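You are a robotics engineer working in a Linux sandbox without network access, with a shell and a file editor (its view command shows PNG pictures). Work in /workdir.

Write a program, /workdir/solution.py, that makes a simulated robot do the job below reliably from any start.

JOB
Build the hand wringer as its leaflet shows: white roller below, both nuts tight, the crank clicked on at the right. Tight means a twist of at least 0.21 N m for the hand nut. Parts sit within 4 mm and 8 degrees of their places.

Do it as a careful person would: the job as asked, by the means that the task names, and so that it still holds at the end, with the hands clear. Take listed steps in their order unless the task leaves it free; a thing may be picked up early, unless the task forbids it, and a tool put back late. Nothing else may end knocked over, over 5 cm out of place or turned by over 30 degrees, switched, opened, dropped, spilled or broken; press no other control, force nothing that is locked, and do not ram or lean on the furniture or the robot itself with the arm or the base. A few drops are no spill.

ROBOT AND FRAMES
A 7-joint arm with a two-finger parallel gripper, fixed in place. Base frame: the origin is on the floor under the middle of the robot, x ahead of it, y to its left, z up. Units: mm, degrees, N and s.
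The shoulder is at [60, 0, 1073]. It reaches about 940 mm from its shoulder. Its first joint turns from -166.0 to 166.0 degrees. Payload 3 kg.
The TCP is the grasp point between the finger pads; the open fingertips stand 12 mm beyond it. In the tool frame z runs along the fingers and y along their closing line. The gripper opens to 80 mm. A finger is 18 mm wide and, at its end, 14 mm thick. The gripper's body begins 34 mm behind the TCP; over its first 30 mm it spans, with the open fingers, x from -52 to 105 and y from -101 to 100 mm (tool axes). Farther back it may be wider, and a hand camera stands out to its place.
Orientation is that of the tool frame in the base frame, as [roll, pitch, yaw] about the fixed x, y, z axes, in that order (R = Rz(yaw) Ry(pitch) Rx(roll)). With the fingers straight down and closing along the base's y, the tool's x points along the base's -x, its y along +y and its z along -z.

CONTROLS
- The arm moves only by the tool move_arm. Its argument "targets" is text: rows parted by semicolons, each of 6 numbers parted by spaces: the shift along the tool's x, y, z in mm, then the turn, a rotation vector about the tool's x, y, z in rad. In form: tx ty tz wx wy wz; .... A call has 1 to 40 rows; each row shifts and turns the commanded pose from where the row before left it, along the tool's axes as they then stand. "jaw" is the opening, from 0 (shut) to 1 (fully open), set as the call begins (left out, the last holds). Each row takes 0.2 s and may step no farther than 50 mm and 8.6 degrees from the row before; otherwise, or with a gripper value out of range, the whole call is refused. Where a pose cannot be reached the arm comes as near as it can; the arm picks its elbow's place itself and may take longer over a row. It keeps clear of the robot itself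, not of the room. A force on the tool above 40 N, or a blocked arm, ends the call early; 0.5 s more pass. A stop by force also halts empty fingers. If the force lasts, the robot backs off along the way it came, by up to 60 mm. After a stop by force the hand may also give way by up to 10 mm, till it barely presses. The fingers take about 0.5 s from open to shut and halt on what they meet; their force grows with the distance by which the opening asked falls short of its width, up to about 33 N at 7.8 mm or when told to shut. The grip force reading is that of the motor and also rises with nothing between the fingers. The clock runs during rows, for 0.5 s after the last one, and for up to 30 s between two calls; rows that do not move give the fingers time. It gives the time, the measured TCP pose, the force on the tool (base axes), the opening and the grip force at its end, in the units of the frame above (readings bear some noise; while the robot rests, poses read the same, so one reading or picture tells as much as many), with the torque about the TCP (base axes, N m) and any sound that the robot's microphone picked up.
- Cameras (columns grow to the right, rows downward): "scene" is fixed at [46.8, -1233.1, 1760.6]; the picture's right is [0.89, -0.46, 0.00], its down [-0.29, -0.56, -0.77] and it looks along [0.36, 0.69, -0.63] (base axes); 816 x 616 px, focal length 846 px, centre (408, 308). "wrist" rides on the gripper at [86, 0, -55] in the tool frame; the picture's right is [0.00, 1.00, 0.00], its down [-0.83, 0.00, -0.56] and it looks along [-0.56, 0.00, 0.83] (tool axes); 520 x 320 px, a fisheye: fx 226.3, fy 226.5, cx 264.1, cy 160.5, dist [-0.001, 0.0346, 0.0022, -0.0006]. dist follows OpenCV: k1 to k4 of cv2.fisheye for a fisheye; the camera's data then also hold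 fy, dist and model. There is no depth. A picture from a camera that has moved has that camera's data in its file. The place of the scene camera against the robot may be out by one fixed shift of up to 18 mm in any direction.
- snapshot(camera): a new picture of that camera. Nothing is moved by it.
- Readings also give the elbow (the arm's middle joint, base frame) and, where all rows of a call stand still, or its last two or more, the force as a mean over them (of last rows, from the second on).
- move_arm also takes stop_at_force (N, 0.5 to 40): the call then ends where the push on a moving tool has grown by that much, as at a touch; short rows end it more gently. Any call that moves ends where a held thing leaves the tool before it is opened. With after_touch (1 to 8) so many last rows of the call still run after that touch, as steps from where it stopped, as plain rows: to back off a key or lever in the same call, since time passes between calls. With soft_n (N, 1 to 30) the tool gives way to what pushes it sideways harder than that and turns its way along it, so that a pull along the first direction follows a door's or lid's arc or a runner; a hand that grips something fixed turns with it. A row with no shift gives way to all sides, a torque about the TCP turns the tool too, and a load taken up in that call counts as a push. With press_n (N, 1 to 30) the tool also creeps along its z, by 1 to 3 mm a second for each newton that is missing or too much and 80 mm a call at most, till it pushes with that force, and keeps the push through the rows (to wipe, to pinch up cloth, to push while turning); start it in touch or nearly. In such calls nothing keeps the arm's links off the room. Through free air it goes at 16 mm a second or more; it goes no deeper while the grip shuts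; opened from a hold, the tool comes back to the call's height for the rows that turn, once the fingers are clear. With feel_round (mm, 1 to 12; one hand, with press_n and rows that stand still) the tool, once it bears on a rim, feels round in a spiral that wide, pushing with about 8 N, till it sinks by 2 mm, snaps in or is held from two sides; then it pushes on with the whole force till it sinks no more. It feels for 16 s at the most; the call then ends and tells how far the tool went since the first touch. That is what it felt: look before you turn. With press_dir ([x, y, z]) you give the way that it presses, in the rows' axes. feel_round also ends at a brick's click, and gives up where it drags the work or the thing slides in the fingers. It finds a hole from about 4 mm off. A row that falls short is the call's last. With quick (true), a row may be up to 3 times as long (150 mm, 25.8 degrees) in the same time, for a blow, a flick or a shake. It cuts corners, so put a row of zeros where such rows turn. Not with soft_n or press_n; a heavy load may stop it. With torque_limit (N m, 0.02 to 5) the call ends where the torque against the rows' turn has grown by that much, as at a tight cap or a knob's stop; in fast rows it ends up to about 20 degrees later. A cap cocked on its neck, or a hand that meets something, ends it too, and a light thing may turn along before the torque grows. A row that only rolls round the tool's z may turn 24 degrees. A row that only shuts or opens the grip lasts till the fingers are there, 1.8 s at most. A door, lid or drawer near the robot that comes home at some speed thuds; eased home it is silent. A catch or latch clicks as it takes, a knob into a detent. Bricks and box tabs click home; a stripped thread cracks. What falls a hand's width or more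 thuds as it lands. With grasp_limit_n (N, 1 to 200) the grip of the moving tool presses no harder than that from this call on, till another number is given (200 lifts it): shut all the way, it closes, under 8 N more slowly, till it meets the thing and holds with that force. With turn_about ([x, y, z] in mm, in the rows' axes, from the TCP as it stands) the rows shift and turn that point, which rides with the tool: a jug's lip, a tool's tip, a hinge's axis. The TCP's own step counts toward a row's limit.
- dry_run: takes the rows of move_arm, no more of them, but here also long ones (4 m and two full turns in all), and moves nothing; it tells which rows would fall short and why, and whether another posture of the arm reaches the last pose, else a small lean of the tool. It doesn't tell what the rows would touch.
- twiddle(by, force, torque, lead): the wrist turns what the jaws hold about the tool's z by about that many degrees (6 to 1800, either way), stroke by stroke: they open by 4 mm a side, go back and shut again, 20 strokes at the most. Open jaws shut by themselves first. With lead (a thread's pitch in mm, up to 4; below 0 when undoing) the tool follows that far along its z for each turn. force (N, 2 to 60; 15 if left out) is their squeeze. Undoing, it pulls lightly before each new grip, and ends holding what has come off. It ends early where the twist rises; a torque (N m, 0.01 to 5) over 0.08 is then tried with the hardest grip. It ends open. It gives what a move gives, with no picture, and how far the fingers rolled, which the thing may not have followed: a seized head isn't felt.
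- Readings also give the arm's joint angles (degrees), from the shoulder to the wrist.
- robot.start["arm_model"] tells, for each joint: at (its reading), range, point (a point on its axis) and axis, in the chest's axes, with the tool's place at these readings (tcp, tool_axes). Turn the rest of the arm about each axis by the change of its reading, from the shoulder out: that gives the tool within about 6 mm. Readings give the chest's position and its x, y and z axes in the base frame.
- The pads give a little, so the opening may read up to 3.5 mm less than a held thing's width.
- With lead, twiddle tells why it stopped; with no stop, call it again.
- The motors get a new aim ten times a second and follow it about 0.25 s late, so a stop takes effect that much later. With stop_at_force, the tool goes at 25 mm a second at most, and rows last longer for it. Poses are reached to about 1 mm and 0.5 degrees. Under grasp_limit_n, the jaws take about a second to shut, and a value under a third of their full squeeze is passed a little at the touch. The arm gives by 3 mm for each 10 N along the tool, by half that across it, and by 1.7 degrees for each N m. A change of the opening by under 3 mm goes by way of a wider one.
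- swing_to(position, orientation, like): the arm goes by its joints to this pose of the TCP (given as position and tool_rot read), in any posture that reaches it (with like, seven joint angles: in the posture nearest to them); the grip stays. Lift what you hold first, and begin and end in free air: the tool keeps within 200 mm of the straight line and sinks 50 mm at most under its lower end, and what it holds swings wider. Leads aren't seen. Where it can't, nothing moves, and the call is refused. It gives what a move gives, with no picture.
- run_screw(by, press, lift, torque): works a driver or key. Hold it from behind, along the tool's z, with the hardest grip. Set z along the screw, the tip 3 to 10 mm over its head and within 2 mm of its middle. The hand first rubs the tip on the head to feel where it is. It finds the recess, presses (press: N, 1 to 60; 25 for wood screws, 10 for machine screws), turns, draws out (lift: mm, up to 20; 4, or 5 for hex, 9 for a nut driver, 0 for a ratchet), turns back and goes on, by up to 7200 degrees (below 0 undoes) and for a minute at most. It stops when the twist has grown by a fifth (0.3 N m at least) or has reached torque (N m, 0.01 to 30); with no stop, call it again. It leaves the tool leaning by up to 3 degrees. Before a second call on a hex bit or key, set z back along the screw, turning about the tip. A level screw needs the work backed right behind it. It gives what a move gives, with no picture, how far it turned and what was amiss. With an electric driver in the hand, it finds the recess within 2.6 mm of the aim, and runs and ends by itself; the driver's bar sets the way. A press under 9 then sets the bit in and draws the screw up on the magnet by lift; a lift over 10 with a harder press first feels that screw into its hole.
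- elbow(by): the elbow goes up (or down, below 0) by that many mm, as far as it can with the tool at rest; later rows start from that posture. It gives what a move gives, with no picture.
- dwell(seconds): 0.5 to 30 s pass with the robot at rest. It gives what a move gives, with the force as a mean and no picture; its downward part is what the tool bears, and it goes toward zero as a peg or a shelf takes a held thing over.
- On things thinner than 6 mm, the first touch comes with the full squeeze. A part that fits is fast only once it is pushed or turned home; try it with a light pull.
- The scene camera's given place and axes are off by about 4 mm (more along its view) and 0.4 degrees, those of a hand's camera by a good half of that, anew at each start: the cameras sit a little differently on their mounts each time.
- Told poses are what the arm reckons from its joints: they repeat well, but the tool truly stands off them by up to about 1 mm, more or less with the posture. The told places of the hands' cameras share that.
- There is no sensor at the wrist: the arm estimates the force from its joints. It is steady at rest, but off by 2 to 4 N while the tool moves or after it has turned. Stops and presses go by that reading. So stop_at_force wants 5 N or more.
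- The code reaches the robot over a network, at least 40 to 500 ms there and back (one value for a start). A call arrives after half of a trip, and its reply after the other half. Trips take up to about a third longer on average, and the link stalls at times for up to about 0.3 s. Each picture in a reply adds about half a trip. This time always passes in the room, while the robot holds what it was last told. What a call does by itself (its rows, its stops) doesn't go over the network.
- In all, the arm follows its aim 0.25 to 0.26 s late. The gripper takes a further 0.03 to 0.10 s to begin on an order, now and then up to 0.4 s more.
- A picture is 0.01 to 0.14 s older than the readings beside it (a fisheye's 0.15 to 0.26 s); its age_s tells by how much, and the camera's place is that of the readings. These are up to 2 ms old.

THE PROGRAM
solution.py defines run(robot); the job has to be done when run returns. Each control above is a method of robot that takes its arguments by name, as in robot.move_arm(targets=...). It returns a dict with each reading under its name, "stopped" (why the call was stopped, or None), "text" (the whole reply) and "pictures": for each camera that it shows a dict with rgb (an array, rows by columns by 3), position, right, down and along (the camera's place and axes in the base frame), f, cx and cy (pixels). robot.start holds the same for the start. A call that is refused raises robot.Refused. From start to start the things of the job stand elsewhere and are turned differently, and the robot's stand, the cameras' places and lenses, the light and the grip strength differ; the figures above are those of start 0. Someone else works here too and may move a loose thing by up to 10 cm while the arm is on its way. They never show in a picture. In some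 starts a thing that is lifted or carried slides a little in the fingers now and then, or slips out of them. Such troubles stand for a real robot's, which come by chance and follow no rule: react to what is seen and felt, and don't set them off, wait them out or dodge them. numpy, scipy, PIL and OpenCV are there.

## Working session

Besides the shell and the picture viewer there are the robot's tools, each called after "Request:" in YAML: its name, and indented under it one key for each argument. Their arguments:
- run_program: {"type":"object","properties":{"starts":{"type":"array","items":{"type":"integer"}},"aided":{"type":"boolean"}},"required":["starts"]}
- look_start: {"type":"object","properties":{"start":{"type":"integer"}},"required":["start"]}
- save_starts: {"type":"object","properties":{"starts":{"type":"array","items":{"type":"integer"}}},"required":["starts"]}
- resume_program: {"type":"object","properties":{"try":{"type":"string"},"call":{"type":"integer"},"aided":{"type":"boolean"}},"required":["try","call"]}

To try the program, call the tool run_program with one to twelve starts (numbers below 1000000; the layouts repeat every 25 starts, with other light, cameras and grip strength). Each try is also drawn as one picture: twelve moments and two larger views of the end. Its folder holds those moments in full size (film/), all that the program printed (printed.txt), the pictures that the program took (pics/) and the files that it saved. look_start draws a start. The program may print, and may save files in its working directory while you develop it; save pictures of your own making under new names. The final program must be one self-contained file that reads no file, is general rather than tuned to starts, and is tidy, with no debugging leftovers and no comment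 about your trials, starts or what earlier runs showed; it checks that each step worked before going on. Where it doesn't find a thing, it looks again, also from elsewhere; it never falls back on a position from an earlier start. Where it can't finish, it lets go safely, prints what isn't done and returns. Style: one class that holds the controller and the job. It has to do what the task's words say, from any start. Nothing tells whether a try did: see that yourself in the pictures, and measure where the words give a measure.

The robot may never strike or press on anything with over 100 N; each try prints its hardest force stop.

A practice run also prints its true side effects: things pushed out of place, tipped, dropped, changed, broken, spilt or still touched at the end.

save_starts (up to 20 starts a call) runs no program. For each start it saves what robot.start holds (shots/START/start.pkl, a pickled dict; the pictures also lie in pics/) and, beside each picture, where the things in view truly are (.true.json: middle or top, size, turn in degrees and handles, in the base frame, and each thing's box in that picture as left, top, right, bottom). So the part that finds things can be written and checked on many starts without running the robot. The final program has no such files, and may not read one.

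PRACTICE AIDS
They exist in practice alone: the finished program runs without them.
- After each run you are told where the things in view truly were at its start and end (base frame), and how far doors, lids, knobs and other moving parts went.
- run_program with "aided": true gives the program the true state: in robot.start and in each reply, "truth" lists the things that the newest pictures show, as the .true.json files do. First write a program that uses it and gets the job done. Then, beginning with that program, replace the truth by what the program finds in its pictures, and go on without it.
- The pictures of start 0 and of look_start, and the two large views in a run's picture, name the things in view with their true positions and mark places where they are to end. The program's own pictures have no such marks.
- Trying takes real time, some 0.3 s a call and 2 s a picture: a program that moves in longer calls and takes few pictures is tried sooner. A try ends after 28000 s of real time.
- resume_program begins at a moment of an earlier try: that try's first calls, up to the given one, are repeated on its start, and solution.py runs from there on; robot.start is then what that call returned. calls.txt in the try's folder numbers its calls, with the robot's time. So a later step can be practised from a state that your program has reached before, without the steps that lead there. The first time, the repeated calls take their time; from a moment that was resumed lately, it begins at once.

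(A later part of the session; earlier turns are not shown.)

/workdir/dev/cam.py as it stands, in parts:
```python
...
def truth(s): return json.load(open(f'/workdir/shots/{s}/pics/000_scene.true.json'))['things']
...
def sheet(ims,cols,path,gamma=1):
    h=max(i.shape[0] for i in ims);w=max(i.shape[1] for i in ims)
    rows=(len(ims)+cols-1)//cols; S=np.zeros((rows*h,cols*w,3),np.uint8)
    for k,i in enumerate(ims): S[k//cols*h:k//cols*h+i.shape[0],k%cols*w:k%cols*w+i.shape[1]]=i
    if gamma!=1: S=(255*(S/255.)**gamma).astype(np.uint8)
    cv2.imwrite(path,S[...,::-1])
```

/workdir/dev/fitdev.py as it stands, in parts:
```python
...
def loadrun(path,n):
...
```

```bash
cd /workdir && cat dev/cam.py dev/fitdev.py dev/e2.py dev/f3.py
```

```text
import numpy as np, cv2, pickle, json
def project(c, P):
    P=np.asarray(P,float); R=np.column_stack([c['right'],c['down'],c['along']])
    q=(P-np.asarray(c['position']))@R
    if c.get('model')=='fisheye':
        r=np.hypot(q[...,0],q[...,1])+1e-9; t=np.arctan2(r,q[...,2]); k=c['dist']
        td=t*(1+k[0]*t**2+k[1]*t**4+k[2]*t**6+k[3]*t**8)
        return np.stack([c['cx']+c['f']*td*q[...,0]/r, c['cy']+c['fy']*td*q[...,1]/r],-1)
    return np.stack([c['cx']+c['f']*q[...,0]/q[...,2], c['cy']+c['f']*q[...,1]/q[...,2]],-1)
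def ray(c, uv):
    uv=np.asarray(uv,float); R=np.column_stack([c['right'],c['down'],c['along']])
    x=(uv[...,0]-c['cx'])/c['f']; y=(uv[...,1]-c['cy'])/c.get('fy',c['f'])
    if c.get('model')=='fisheye':
        td=np.hypot(x,y)+1e-9; k=c['dist']; ts=np.linspace(0,1.6,2000)
        t=np.interp(td,ts*(1+k[0]*ts**2+k[1]*ts**4+k[2]*ts**6+k[3]*ts**8),ts)
        d=np.stack([np.sin(t)*x/td,np.sin(t)*y/td,np.cos(t)],-1)
    else:
        d=np.stack([x,y,np.ones_like(x)],-1); d/=np.linalg.norm(d,axis=-1,keepdims=True)
    return d@R.T
def onz(c,uv,z):
    d=ray(c,uv); p=np.asarray(c['position']); return p+d*((z-p[2])/d[...,2])[...,None]
def tri(rays):
    A=np.zeros((3,3));b=np.zeros(3)
    for p,d in rays:
        M=np.eye(3)-np.outer(d,d);A+=M;b+=M@p
    return np.linalg.solve(A,b)
def start(s): return pickle.load(open(f'/workdir/shots/{s}/start.pkl','rb'))
def truth(s): return json.load(open(f'/workdir/shots/{s}/pics/000_scene.true.json'))['things']
def workframe(s):
    t=truth(s%25); a=[x for x in t if x['name']=='top roller'][0]; y=np.radians(a['yaw']-90)
    R=np.array([[np.cos(y),-np.sin(y),0],[np.sin(y),np.cos(y),0],[0,0,1]])
    o=np.array(a['centre'])+R@[0,205,0]; o[2]=742
    return o,R
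def plane_view(c,o,ex,ey,w,h,s,interp=cv2.INTER_CUBIC):
    u,v=np.meshgrid((np.arange(int(w*s))+.5)/s-w/2,(np.arange(int(h*s))+.5)/s-h/2)
    P=np.asarray(o)+u[...,None]*np.asarray(ex)+v[...,None]*np.asarray(ey)
    uv=(project(c,P)).astype(np.float32)
    return cv2.remap(c['rgb'],uv[...,0],uv[...,1],interp)
def zoom(c,P,w=80,px=480):
    d=np.asarray(P,float)-c['position']; d/=np.linalg.norm(d)
    ex=np.cross(c['down'],d); ex/=np.linalg.norm(ex); ey=np.cross(d,ex)
    return plane_view(c,P,ex,ey,w,w,px/w)
def zoomup(c,P,w=80,px=480):
    d=np.asarray(P,float)-c['position']; d/=np.linalg.norm(d)
    if abs(d[2])>0.97: return zoom(c,P,w,px)
    ex=np.cross([0,0,-1],d); ex/=np.linalg.norm(ex); ey=np.cross(d,ex)
    return plane_view(c,P,ex,ey,w,w,px/w)
def sheet(ims,cols,path,gamma=1):
    h=max(i.shape[0] for i in ims);w=max(i.shape[1] for i in ims)
    rows=(len(ims)+cols-1)//cols; S=np.zeros((rows*h,cols*w,3),np.uint8)
    for k,i in enumerate(ims): S[k//cols*h:k//cols*h+i.shape[0],k%cols*w:k%cols*w+i.shape[1]]=i
    if gamma!=1: S=(255*(S/255.)**gamma).astype(np.uint8)
    cv2.imwrite(path,S[...,::-1])
import sys; sys.path.insert(0,'/workdir/src')
from a_geom import *
import pickle, cam as C
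def mkview(s):
    c=s['pic']; R=np.column_stack([c['right'],c['down'],c['along']]); R=Rotation.from_matrix(R).as_matrix()
    v=Record(eye=pose(c['position'],R),f=np.array([c['f'],c.get('fy',c['f'])]),c=np.array([c['cx'],c['cy']])+OFF,k=c.get('dist'),rgb=c['rgb'],img=cv2.GaussianBlur((c['rgb'].astype(np.float32)/255)**GAMMA[0],(0,0),.6),tool=pose(s['p'],s['R']),width=s['width'])
    v.told=v.eye.copy()
    m=np.ones(v.rgb.shape[:2],np.uint8); w=s['width']/2
    for b in [box(-21,21,y,y+10,-60,-33) for y in range(-105,105,10)]+[box(-10,10,g*(w-.5),g*(w+16),-8,13) for g in(1,-1)]+[prism(np.array([(w+2,-8),(w+6,-36),(w+29,-36),(w+29,-26),(w+18,-8)])[::g]*(g,1),-12,12,0) for g in(1,-1)]:
        cv2.fillConvexPoly(m,cv2.convexHull(np.round(proj(v,apply(v.tool,b.corners))).astype(np.int32)),0)
    yy,xx=np.indices(m.shape); m[np.hypot(xx-v.c[0],yy-v.c[1])>256]=0
    v.free=cv2.erode(m,np.ones((9,9),np.uint8),borderValue=0)
    return v
GAMMA=[2.2]
OFF=np.array([-.5,-.5])
def proj(v,P):
    q=apply(inv(v.eye),P); r=np.hypot(q[...,0],q[...,1])+1e-9; t=np.arctan2(r,q[...,2]); k=v.k
    td=t*(1+k[0]*t**2+k[1]*t**4+k[2]*t**6+k[3]*t**8)
    return v.c+v.f*q[...,:2]*(td/r)[...,None]
def visible(body,T,v):
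    eye=apply(inv(T),v.eye[:3,3]); d=eye-body.points
    a=(d*body.n1).sum(1)>0; b=(d*body.n2).sum(1)>0
    i=np.flatnonzero(np.where(body.smooth,a!=b,a|b))
    L=np.linalg.norm(d[i],axis=1)
    i=i[~blocked(body,eye,body.points[i],1-.5/L)]
    uv=proj(v,apply(T,body.points[i])); h,w=v.free.shape
    ok=v.free[np.clip(np.round(uv[:,1]).astype(int),0,h-1),np.clip(np.round(uv[:,0]).astype(int),0,w-1)]>0
    return i[ok]
def measure(body,T,v,reach):
    i=visible(body,T,v)
    if len(i)<3: return None
    P=apply(T,body.points[i]); uv=proj(v,P); t=unit(proj(v,P+.1*body.tangents[i]@T[:3,:3].T)-uv); n=np.c_[t[:,1],-t[:,0]]
    s=np.arange(-reach-1,reach+1.01,.5)
    prof=0
    for a in(-1,0,1):
        q=(uv[:,None]+s[None,:,None]*n[:,None]+a*t[:,None]).astype(np.float32)
        prof=prof+cv2.remap(v.img,q[...,0],q[...,1],cv2.INTER_CUBIC)/3
    g=np.linalg.norm(prof[:,2:]-prof[:,:-2],axis=2); s=s[2:-2]
    l,m,r=g[:,:-2],g[:,1:-1],g[:,2:]
    pk=(m>=l)&(m>r); off=s+.25*(l-r)/np.minimum(l-2*m+r,-1e-6)
    sc=pk*m*np.exp(-.5*(s/(reach*.6))**2); j=sc.argmax(1); k=np.arange(len(i))
    pg=255*np.maximum(prof,0)**(1/GAMMA[0]); st=np.linalg.norm(pg[k,j+3]-pg[k,j+1],axis=1)*pk[k,j]
    return i,uv+n*np.clip(off[k,j],-reach,reach)[:,None],n,st**2/(st**2+8**2)
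def overlay(v,items,centre,w,px=400,gamma=.6):
    d=unit(centre-v.eye[:3,3]); L=np.linalg.norm(centre-v.eye[:3,3])
    ex=unit(np.cross(v.eye[:3,1] if abs(d[2])>.95 else -EZ,d)); ey=np.cross(d,ex)
    a=(np.arange(px)+.5)*w/px-w/2
    uv=proj(v,centre+a[None,:,None]*ex+a[:,None,None]*ey).astype(np.float32)
    im=cv2.remap(v.rgb,uv[...,0],uv[...,1],cv2.INTER_CUBIC); im=(255*(im/255.)**gamma).astype(np.uint8)
    for body,T in items:
        q=apply(T,body.points[visible(body,T,v)])-v.eye[:3,3]
        q=q[q@d>1]
        for x,y in ((np.c_[q@ex,q@ey]/(q@d)[:,None]*L+w/2)*px/w).astype(int):
            if 0<=x<px-1 and 0<=y<px-1: im[y:y+2,x:x+2]=(255,0,255)
    return im
def rawsolid(make,d,ref=None):
    """points of make(d) that correspond to the points of ref"""
    pieces,bores=make(d)
    E=[e for p in list(pieces)+list(bores) for e in p.edges]
    A=np.array([e[0] for e in E]);B=np.array([e[1] for e in E])
    return A,B
def bind(make,d,body):
    A,B=rawsolid(make,d); D=B-A; idx=[];tt=[]
    for p,t in zip(body.points,body.tangents):
        u=np.clip(((p-A)*D).sum(1)/(D*D).sum(1),0,1); e=np.linalg.norm(A+u[:,None]*D-p,axis=1)+np.linalg.norm(unit(D)-t,axis=1); j=e.argmin(); idx.append(j);tt.append(u[j])
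    idx=np.array(idx);tt=np.array(tt)[:,None]
    def pts(d2):
        A,B=rawsolid(make,d2); return A[idx]+(B[idx]-A[idx])*tt
    return pts
def bundle(make,dims,free,cases,fixes,reaches=(6,4,3,2,2,1.5),spacing=1.5,calib=True,verbose=True,prior=(50,50,50,1,1,1),dimprior=3):
    """cases: list of Record(T, views, key); fixes: dict key->4x4"""
    keys=list(fixes); nd=len(free); N=nd+6*len(cases)+6*len(keys); d0=dict(dims)
    for c in cases:
        if not hasattr(c,'T0'): c.T0=c.T.copy()
    for reach in reaches:
        body=solid(*make(Record(**dims)),spacing=spacing); pts=bind(make,Record(**dims),body)
        dP=[(pts(Record(**{**dims,k:dims[k]+.01}))-body.points)/.01 for k in free]
        J=[];r=[];W=[]
        for ci,c in enumerate(cases):
            for v in c.views:
                v.eye=v.told@fixes[c.key]; m=measure(body,c.T,v,reach)
                if m is None: continue
                i,tg,n,w=m; P=apply(c.T,body.points[i]); uv=proj(v,P)
                G=np.stack([((proj(v,P+.01*e)-uv)*n).sum(1)/.01 for e in np.eye(3)],1)
                j=np.zeros((len(i),N),np.float32)
                for k in range(nd): j[:,k]=(G*(dP[k][i]@c.T[:3,:3].T)).sum(1)
                j[:,nd+6*ci:nd+6*ci+6]=np.c_[G,np.cross(P-c.T[:3,3],G)]
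                if calib:
                    o=nd+6*len(cases)+6*keys.index(c.key); Rm=v.eye[:3,:3]
                    j[:,o:o+6]=-np.c_[G@Rm,np.cross(P-v.eye[:3,3],G)@Rm]
                J.append(j);r.append(((tg-uv)*n).sum(1));W.append(w)
        J=np.concatenate(J);r=np.concatenate(r);W=np.concatenate(W)
        sg=np.r_[[dimprior]*nd,np.concatenate([getattr(c,'prior',prior) for c in cases]),[2,2,2,.005,.005,.005]*len(keys)]
        x0=np.r_[[d0[k]-dims[k] for k in free],np.concatenate([np.r_[c.T0[:3,3]-c.T[:3,3],Rotation.from_matrix(c.T0[:3,:3]@c.T[:3,:3].T).as_rotvec()] for c in cases]),np.concatenate([-untwist(fixes[k])*calib for k in keys])]
        x=np.zeros(N)
        for it in range(8):
            e=r-J@x; w=W/(1+(e/(reach*(.6 if it<2 else .25)))**2)**2*.3
            H=(J.T*w)@J+np.diag(sg**-2.); x=np.linalg.solve(H,J.T@(w*r)+x0/sg**2)
        for k in range(nd): dims[free[k]]+=x[k]
        for ci,c in enumerate(cases):
            s=x[nd+6*ci:nd+6*ci+6]; c.T=pose(c.T[:3,3]+s[:3],Rotation.from_rotvec(s[3:]).as_matrix()@c.T[:3,:3])
        for ki,k in enumerate(keys):
            o=nd+6*len(cases)+6*ki; fixes[k]=fixes[k]@twist(x[o:o+6])
        e=r-J@x
    for c in cases:
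        for v in c.views: v.eye=v.told@fixes[c.key]
    if verbose:
        sd=np.sqrt(np.diag(np.linalg.inv(H)))
        print('n',len(r),'wrms %.3f'%np.sqrt((w*e*e).sum()/w.sum()),' '.join('%s=%.2f(%.2f)'%(k,dims[k],sd[i]) for i,k in enumerate(free)))
    return solid(*make(Record(**dims)),spacing=spacing)
def show(T): return np.round(np.r_[T[:3,3],Rotation.from_matrix(T[:3,:3]).as_euler('xyz',degrees=True)],2)
np.set_printoptions(suppress=True,linewidth=200,precision=2)
FR=dict(bx=145,by=65,bz=12,x0=117,x1=133,y0=13.5,y1=27.5,top=158,sill=43,gz=55,gy=59,gx0=117.01,gx1=132.99,sx=125,sy=20.5,sr=4,st=187,rx0=40,rx1=80,ry0=29.5,ry1=32,rz=15,ex0=101.5,ex1=104,ey=20,cy=2,cz=3)
def mkframe(d):
    P=[box(-d.bx,d.bx,-d.by,d.by,0,d.bz)]
    for s in(1,-1):
        P+=[box(s*d.x0,s*d.x1,-d.y0,d.y0,d.bz,d.sill),rod(d.sr,d.top,d.st,(s*d.sx,s*d.sy)),box(s*d.ex0,s*d.ex1,-d.ey,d.ey,d.bz,d.rz)]
        for g in(1,-1):
            P+=[prism((np.array([(d.y0,d.bz),(d.y1,d.bz),(d.y1,d.top),(d.y0+d.cy,d.top),(d.y0,d.top-d.cz)])*(g,1))[::g],*sorted((s*d.x0,s*d.x1)),0),prism((np.array([(d.y1,d.bz),(d.gy,d.bz),(d.y1,d.gz)])*(g,1))[::g],*sorted((s*d.gx0,s*d.gx1)),0),box(s*d.rx0,s*d.rx1,g*d.ry0,g*d.ry1,d.bz,d.rz)]
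    return P,[]
FR.update(y0=13,y1=28,sill=44,gz=56,gy=59,cy=2,cz=5,st=185.5,ry0=29.5,ry1=31.5,rz=15,ex0=101.5,ex1=103.5)
def loadrun(path,n):
    import os
    D=pickle.load(open(path+'/shots.pkl','rb')); V=[mkview(s) for s in D['shots']]
    for v,s in zip(V,D['shots']): v.name=s['name']; v.thing=s.get('thing')
    o,R=C.workframe(n)
    if os.path.exists(f'/workdir/v/cal_{os.path.basename(path)}.pkl'): T,f=pickle.load(open(f'/workdir/v/cal_{os.path.basename(path)}.pkl','rb'))
    else:
        c=Record(T=pose(o,R),views=[v for v in V if v.name=='cal'],key=0,prior=(5,5,5,.002,.002,.1)); fx={0:np.eye(4)}
        bundle(mkframe,dict(FR),[],[c],fx,spacing=3,reaches=(10,8,6,4,3,2,1.5)); T,f=c.T,fx[0]
        print(n,show(T),o,show(f)); pickle.dump((T,f),open(f'/workdir/v/cal_{os.path.basename(path)}.pkl','wb'))
    for v in V: v.eye=v.told@f
    return V,T,f
import pickle
np.set_printoptions(suppress=True,linewidth=200,precision=2)
LAST=[None]
def run(robot):
    snap=robot.snapshot
    def snap2(**k):
        r=snap(**k); LAST[0]=r['truth']; return r
    robot.snapshot=snap2
    w = Wringer(robot); things = robot.start['truth']; shots = []
    a = [t for t in things if t['name'] == 'top roller'][0]
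    w.frame = pose(np.r_[a['centre'][:2], 742]) @ turn(EZ, a['yaw'] - 90) @ shift(0, 205); w.board = w.frame @ shift(0, -85)
    for t in things:
        if 'wringer' in t['name']: continue
        s = np.array(t['size']) / 2; h = (t['foot_top_z'][1] - t['foot_top_z'][0]) / 2
        if 'roller' in t['name']: s = np.array([20, s[2], 20])
        w.loose.append(Record(t=t, pose=pose(t['centre']) @ turn(EZ, t['yaw']), kind=Record(crates=[crate(-s[0], s[0], -s[1], s[1], -h, h)])))
    def keep(name, v, thing=None):
        shots.append(dict(name=name, pic=v.pic, p=v.tool[:3, 3], R=v.tool[:3, :3], width=v.width, thing=thing, truth=LAST[0]))
        return v
    W = lambda *p: apply(w.frame, p); h = heading(w.frame[:3, 1])
    try:
        keep('cal', w.look_at(W(0, 0, 60), 330, h, lean=20))
        keep('cal', w.look_at(W(-125, 0, 150), 175, h + 75))
        keep('cal', w.look_at(W(-125, 0, 150), 175, h - 75))
        keep('cal', w.look_at(W(125, 0, 150), 175, h - 75, lean=24))
        keep('cal', w.look_at(W(125, 0, 150), 175, h + 75))
        for x, y, dh in ((330, -80, 30), (400, -100, -40), (0, -170, 0), (-300, -180, 40), (-400, -120, -30), (-340, 30, 0)):
            keep('survey', w.look_at(W(x, y, 10), 270, h + dh, lean=24))
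        seen = set()
        for p in sorted(w.loose, key=lambda p: (inv(w.frame) @ p.pose)[0, 3]):
            t = p.t; key = (t['name'], t['tilt'] // 15)
            if key in seen or 'roller' in t['name']: continue
            seen.add(key); d = 170 if t['size'][0] > 60 else 140
            v = keep(t['name'], w.look_at(p.pose[:3, 3], d), t)
            keep(t['name'], w.look_at(p.pose[:3, 3], d, unlike=heading(-v.tool[:3, 0]), lean=-30), t)
        print('done')
    finally:
        pickle.dump(dict(shots=shots, truth=things, start=robot.start), open('shots.pkl', 'wb'))
from fitdev import *
runs={n:loadrun(f'../runs/006_start{n}',n) for n in (6,9,15)}
fx={n:r[2] for n,r in runs.items()}
def block(d):
    P=[box(-d.gx,d.gx,-d.cy,d.cy,0,d.sz)]
    for s in(1,-1):
        P+=[box(s*d.gx,s*d.fx,-d.fy,d.fy,0,d.sz),box(-d.gx,d.gx,s*d.sy,s*d.cy,d.sz,d.h)]+[box(s*d.gx,s*d.fx,g*d.sy,g*d.fy,d.sz,d.h) for g in(1,-1)]
    return P,[]
def pad(d): return [box(-d.gx,d.gx,-d.cy,d.cy,0,d.t),rod(d.r,d.t,d.h)]+[box(s*d.gx,s*d.fx,-d.fy,d.fy,0,d.t) for s in(1,-1)],[]
def buf(d): return [rod(d.r,0,d.h,sides=32)],[rod(d.b,0,d.h)]
def nut(d):
    a=np.radians(np.arange(6)*60+d.a)
    return [prism(np.c_[np.cos(a),np.sin(a)]*d.r,d.c,d.h),rod(d.cr,0,d.c)],[rod(d.b,0,d.h),rod(d.b2,d.h-.01,d.h)]
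def crank(d): return [rod(d.r,0,d.h,sides=32),box(0,d.l,-d.w,d.w,d.a0,d.a1),rod(d.r1,d.a1,20,(d.x,0)),rod(d.r2,20,48,(d.x,0)),rod(d.r3,48,d.top,(d.x,0))],[]
def pan(d): return [box(-d.x,d.x,-d.y,d.y,0,d.b)]+[box(-d.x,d.x,s*d.y,s*(d.y-d.t),d.b,d.h) for s in(1,-1)]+[box(s*d.x,s*(d.x-d.t),d.t-d.y,d.y-d.t,d.b,d.h) for s in(1,-1)],[]
def beam(d): return [box(-d.x,d.x,-d.y,d.y,0,d.h)],[rod(d.r,0,d.h,(s*d.hx,s*d.hy)) for s in(1,-1)]
M={'bearing block':(block,dict(gx=8.6,fx=12.5,fy=18,cy=12.4,sy=5.5,sz=29.5,h=40.5),0),
'pressure pad':(pad,dict(gx=8.6,fx=12.5,fy=18,cy=12.4,t=12,r=4,h=26),0),
'buffer':(buf,dict(r=11,h=20,b=4.5),0),
'hand nut':(nut,dict(r=16.5,c=6,h=17,cr=9,b=4,b2=7,a=0),0),
'crank':(crank,dict(r=11,h=18,l=62,w=7,a0=.01,a1=6,r1=7.5,r2=9,r3=8,x=56,top=58),-27),
'drain pan':(pan,dict(x=100,y=28,h=20,t=2,b=2),0),
'top beam':(beam,dict(x=145,y=29,h=14,r=5.5,hx=125,hy=20.5),0)}
ims=[]
for name,(mk,d,ox) in M.items():
    cases=[]
    for n,(V,T,f) in runs.items():
        vs=[v for v in V if v.name==name]
        for a,b in zip(vs[::2],vs[1::2]):
            t=a.thing
            if t['tilt']==0 and not(n==9 and name=='buffer'):
                off=T[:3,3]-C.workframe(n)[0]
                cases.append(Record(T=pose(np.r_[t['centre'][:2],t['foot_top_z'][0]]+off)@turn(EZ,t['yaw'])@shift(ox),views=[a,b],key=n,prior=(3,3,.3,.002,.002,.1)))
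    print(name,len(cases),end=' ')
    bundle(mk,d,[],cases,fx,reaches=(4,3),calib=False,verbose=False)
    b=bundle(mk,d,list(d),cases,fx,reaches=(4,3,3,2,2,1.5),spacing=.7,calib=False)
    for v in cases[0].views: ims.append(overlay(v,[(b,cases[0].T)],np.array(v.thing['centre']),max(v.thing['size'])*1.5 if v.thing['size'][0]<100 else v.thing['size'][0]*1.2,320,.5))
C.sheet(ims,5,'../v/a.png')
```

View /workdir/start0/pics/000_scene.png

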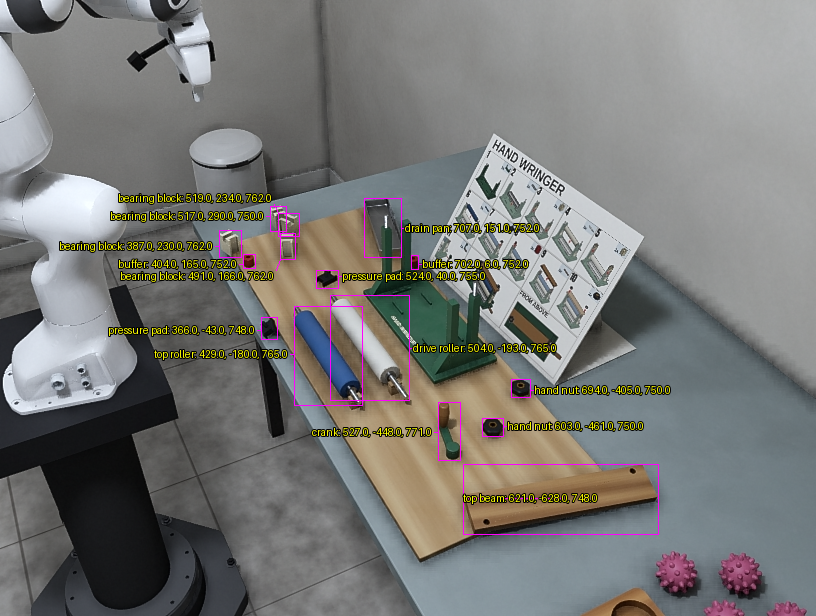

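```bash
cd /workdir/dev && cat > g1.py <<'EOF'
from fitdev import *
V,T,f=loadrun('../runs/007_start4',4)
ims=[v.rgb for v in V if v.name in('cal','survey')]
print([v.name for v in V])
C.sheet(ims+[V[11].rgb],3,'../v/a.png')
for t in C.truth(4): print(t)
EOF
python g1.py
```

```text
['cal', 'cal', 'cal', 'cal', 'cal', 'survey', 'survey', 'survey', 'survey', 'survey', 'survey', 'pressure pad', 'pressure pad', 'bearing block', 'bearing block', 'bearing block', 'bearing block', 'buffer', 'buffer', 'drain pan', 'drain pan', 'hand nut', 'hand nut', 'crank', 'crank', 'top beam', 'top beam']
{'name': 'drain pan', 'centre': [490.0, 624.0, 750.0], 'size': [200.0, 56.0, 20.0], 'yaw': 31.0, 'tilt': 5, 'foot_top_z': [730.0, 770.0], 'box': [443, 180, 545, 211]}
{'name': 'bearing block', 'centre': [135.0, 542.0, 742.0], 'size': [25.0, 36.0, 41.0], 'yaw': 177.0, 'tilt': 90, 'foot_top_z': [730.0, 755.0], 'box': [313, 154, 340, 175]}
{'name': 'bearing block', 'centre': [209.0, 409.0, 762.0], 'size': [25.0, 36.0, 41.0], 'yaw': 99.0, 'tilt': 0, 'foot_top_z': [742.0, 782.0], 'box': [303, 189, 328, 217]}
{'name': 'bearing block', 'centre': [344.0, 460.0, 762.0], 'size': [25.0, 36.0, 41.0], 'yaw': -68.0, 'tilt': 0, 'foot_top_z': [742.0, 782.0], 'box': [378, 198, 399, 225]}
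{'name': 'bearing block', 'centre': [361.0, 369.0, 762.0], 'size': [25.0, 36.0, 41.0], 'yaw': -176.0, 'tilt': 0, 'foot_top_z': [742.0, 782.0], 'box': [358, 225, 380, 257]}
{'name': 'pressure pad', 'centre': [285.0, 566.0, 755.0], 'size': [25.0, 36.0, 26.0], 'yaw': 31.0, 'tilt': 0, 'foot_top_z': [742.0, 768.0], 'box': [386, 171, 398, 187]}
{'name': 'buffer', 'centre': [285.0, 344.0, 752.0], 'size': [22.0, 21.0, 20.0], 'yaw': 19.0, 'tilt': 0, 'foot_top_z': [742.0, 762.0], 'box': [322, 231, 335, 247]}
{'name': 'pressure pad', 'centre': [183.0, 612.0, 743.0], 'size': [25.0, 36.0, 26.0], 'yaw': -128.0, 'tilt': 0, 'foot_top_z': [730.0, 756.0], 'box': [356, 151, 372, 167]}
{'name': 'buffer', 'centre': [303.0, 491.0, 752.0], 'size': [22.0, 21.0, 20.0], 'yaw': 38.0, 'tilt': 0, 'foot_top_z': [742.0, 762.0], 'box': [374, 193, 385, 207]}
{'name': 'drive roller', 'centre': [528.0, 255.0, 765.0], 'size': [40.0, 40.0, 310.0], 'yaw': 45.0, 'tilt': 90, 'foot_top_z': [741.0, 788.0], 'box': [388, 251, 444, 393]}
{'name': 'top roller', 'centre': [466.0, 211.0, 765.0], 'size': [40.0, 40.0, 284.0], 'yaw': 45.0, 'tilt': 90, 'foot_top_z': [741.0, 788.0], 'box': [346, 258, 395, 389]}
{'name': 'top beam', 'centre': [823.0, 24.0, 749.0], 'size': [290.0, 58.0, 14.0], 'yaw': 45.0, 'tilt': 0, 'foot_top_z': [742.0, 756.0], 'box': [406, 479, 636, 579]}
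{'name': 'hand nut', 'centre': [765.0, 150.0, 750.0], 'size': [33.0, 33.0, 17.0], 'yaw': -76.0, 'tilt': 0, 'foot_top_z': [742.0, 759.0], 'box': [509, 420, 533, 444]}
{'name': 'hand nut', 'centre': [839.0, 129.0, 750.0], 'size': [33.0, 33.0, 17.0], 'yaw': 41.0, 'tilt': 0, 'foot_top_z': [742.0, 759.0], 'box': [551, 455, 577, 481]}
{'name': 'crank', 'centre': [714.0, 9.0, 771.0], 'size': [76.0, 22.0, 58.0], 'yaw': -122.0, 'tilt': 0, 'foot_top_z': [742.0, 800.0], 'box': [415, 475, 467, 513]}
{'name': 'wringer board', 'centre': [551.0, 296.0, 747.0], 'size': [880.0, 330.0, 35.0], 'yaw': -45.0, 'tilt': 0, 'foot_top_z': [730.0, 765.0], 'box': [308, 155, 657, 607]}
```

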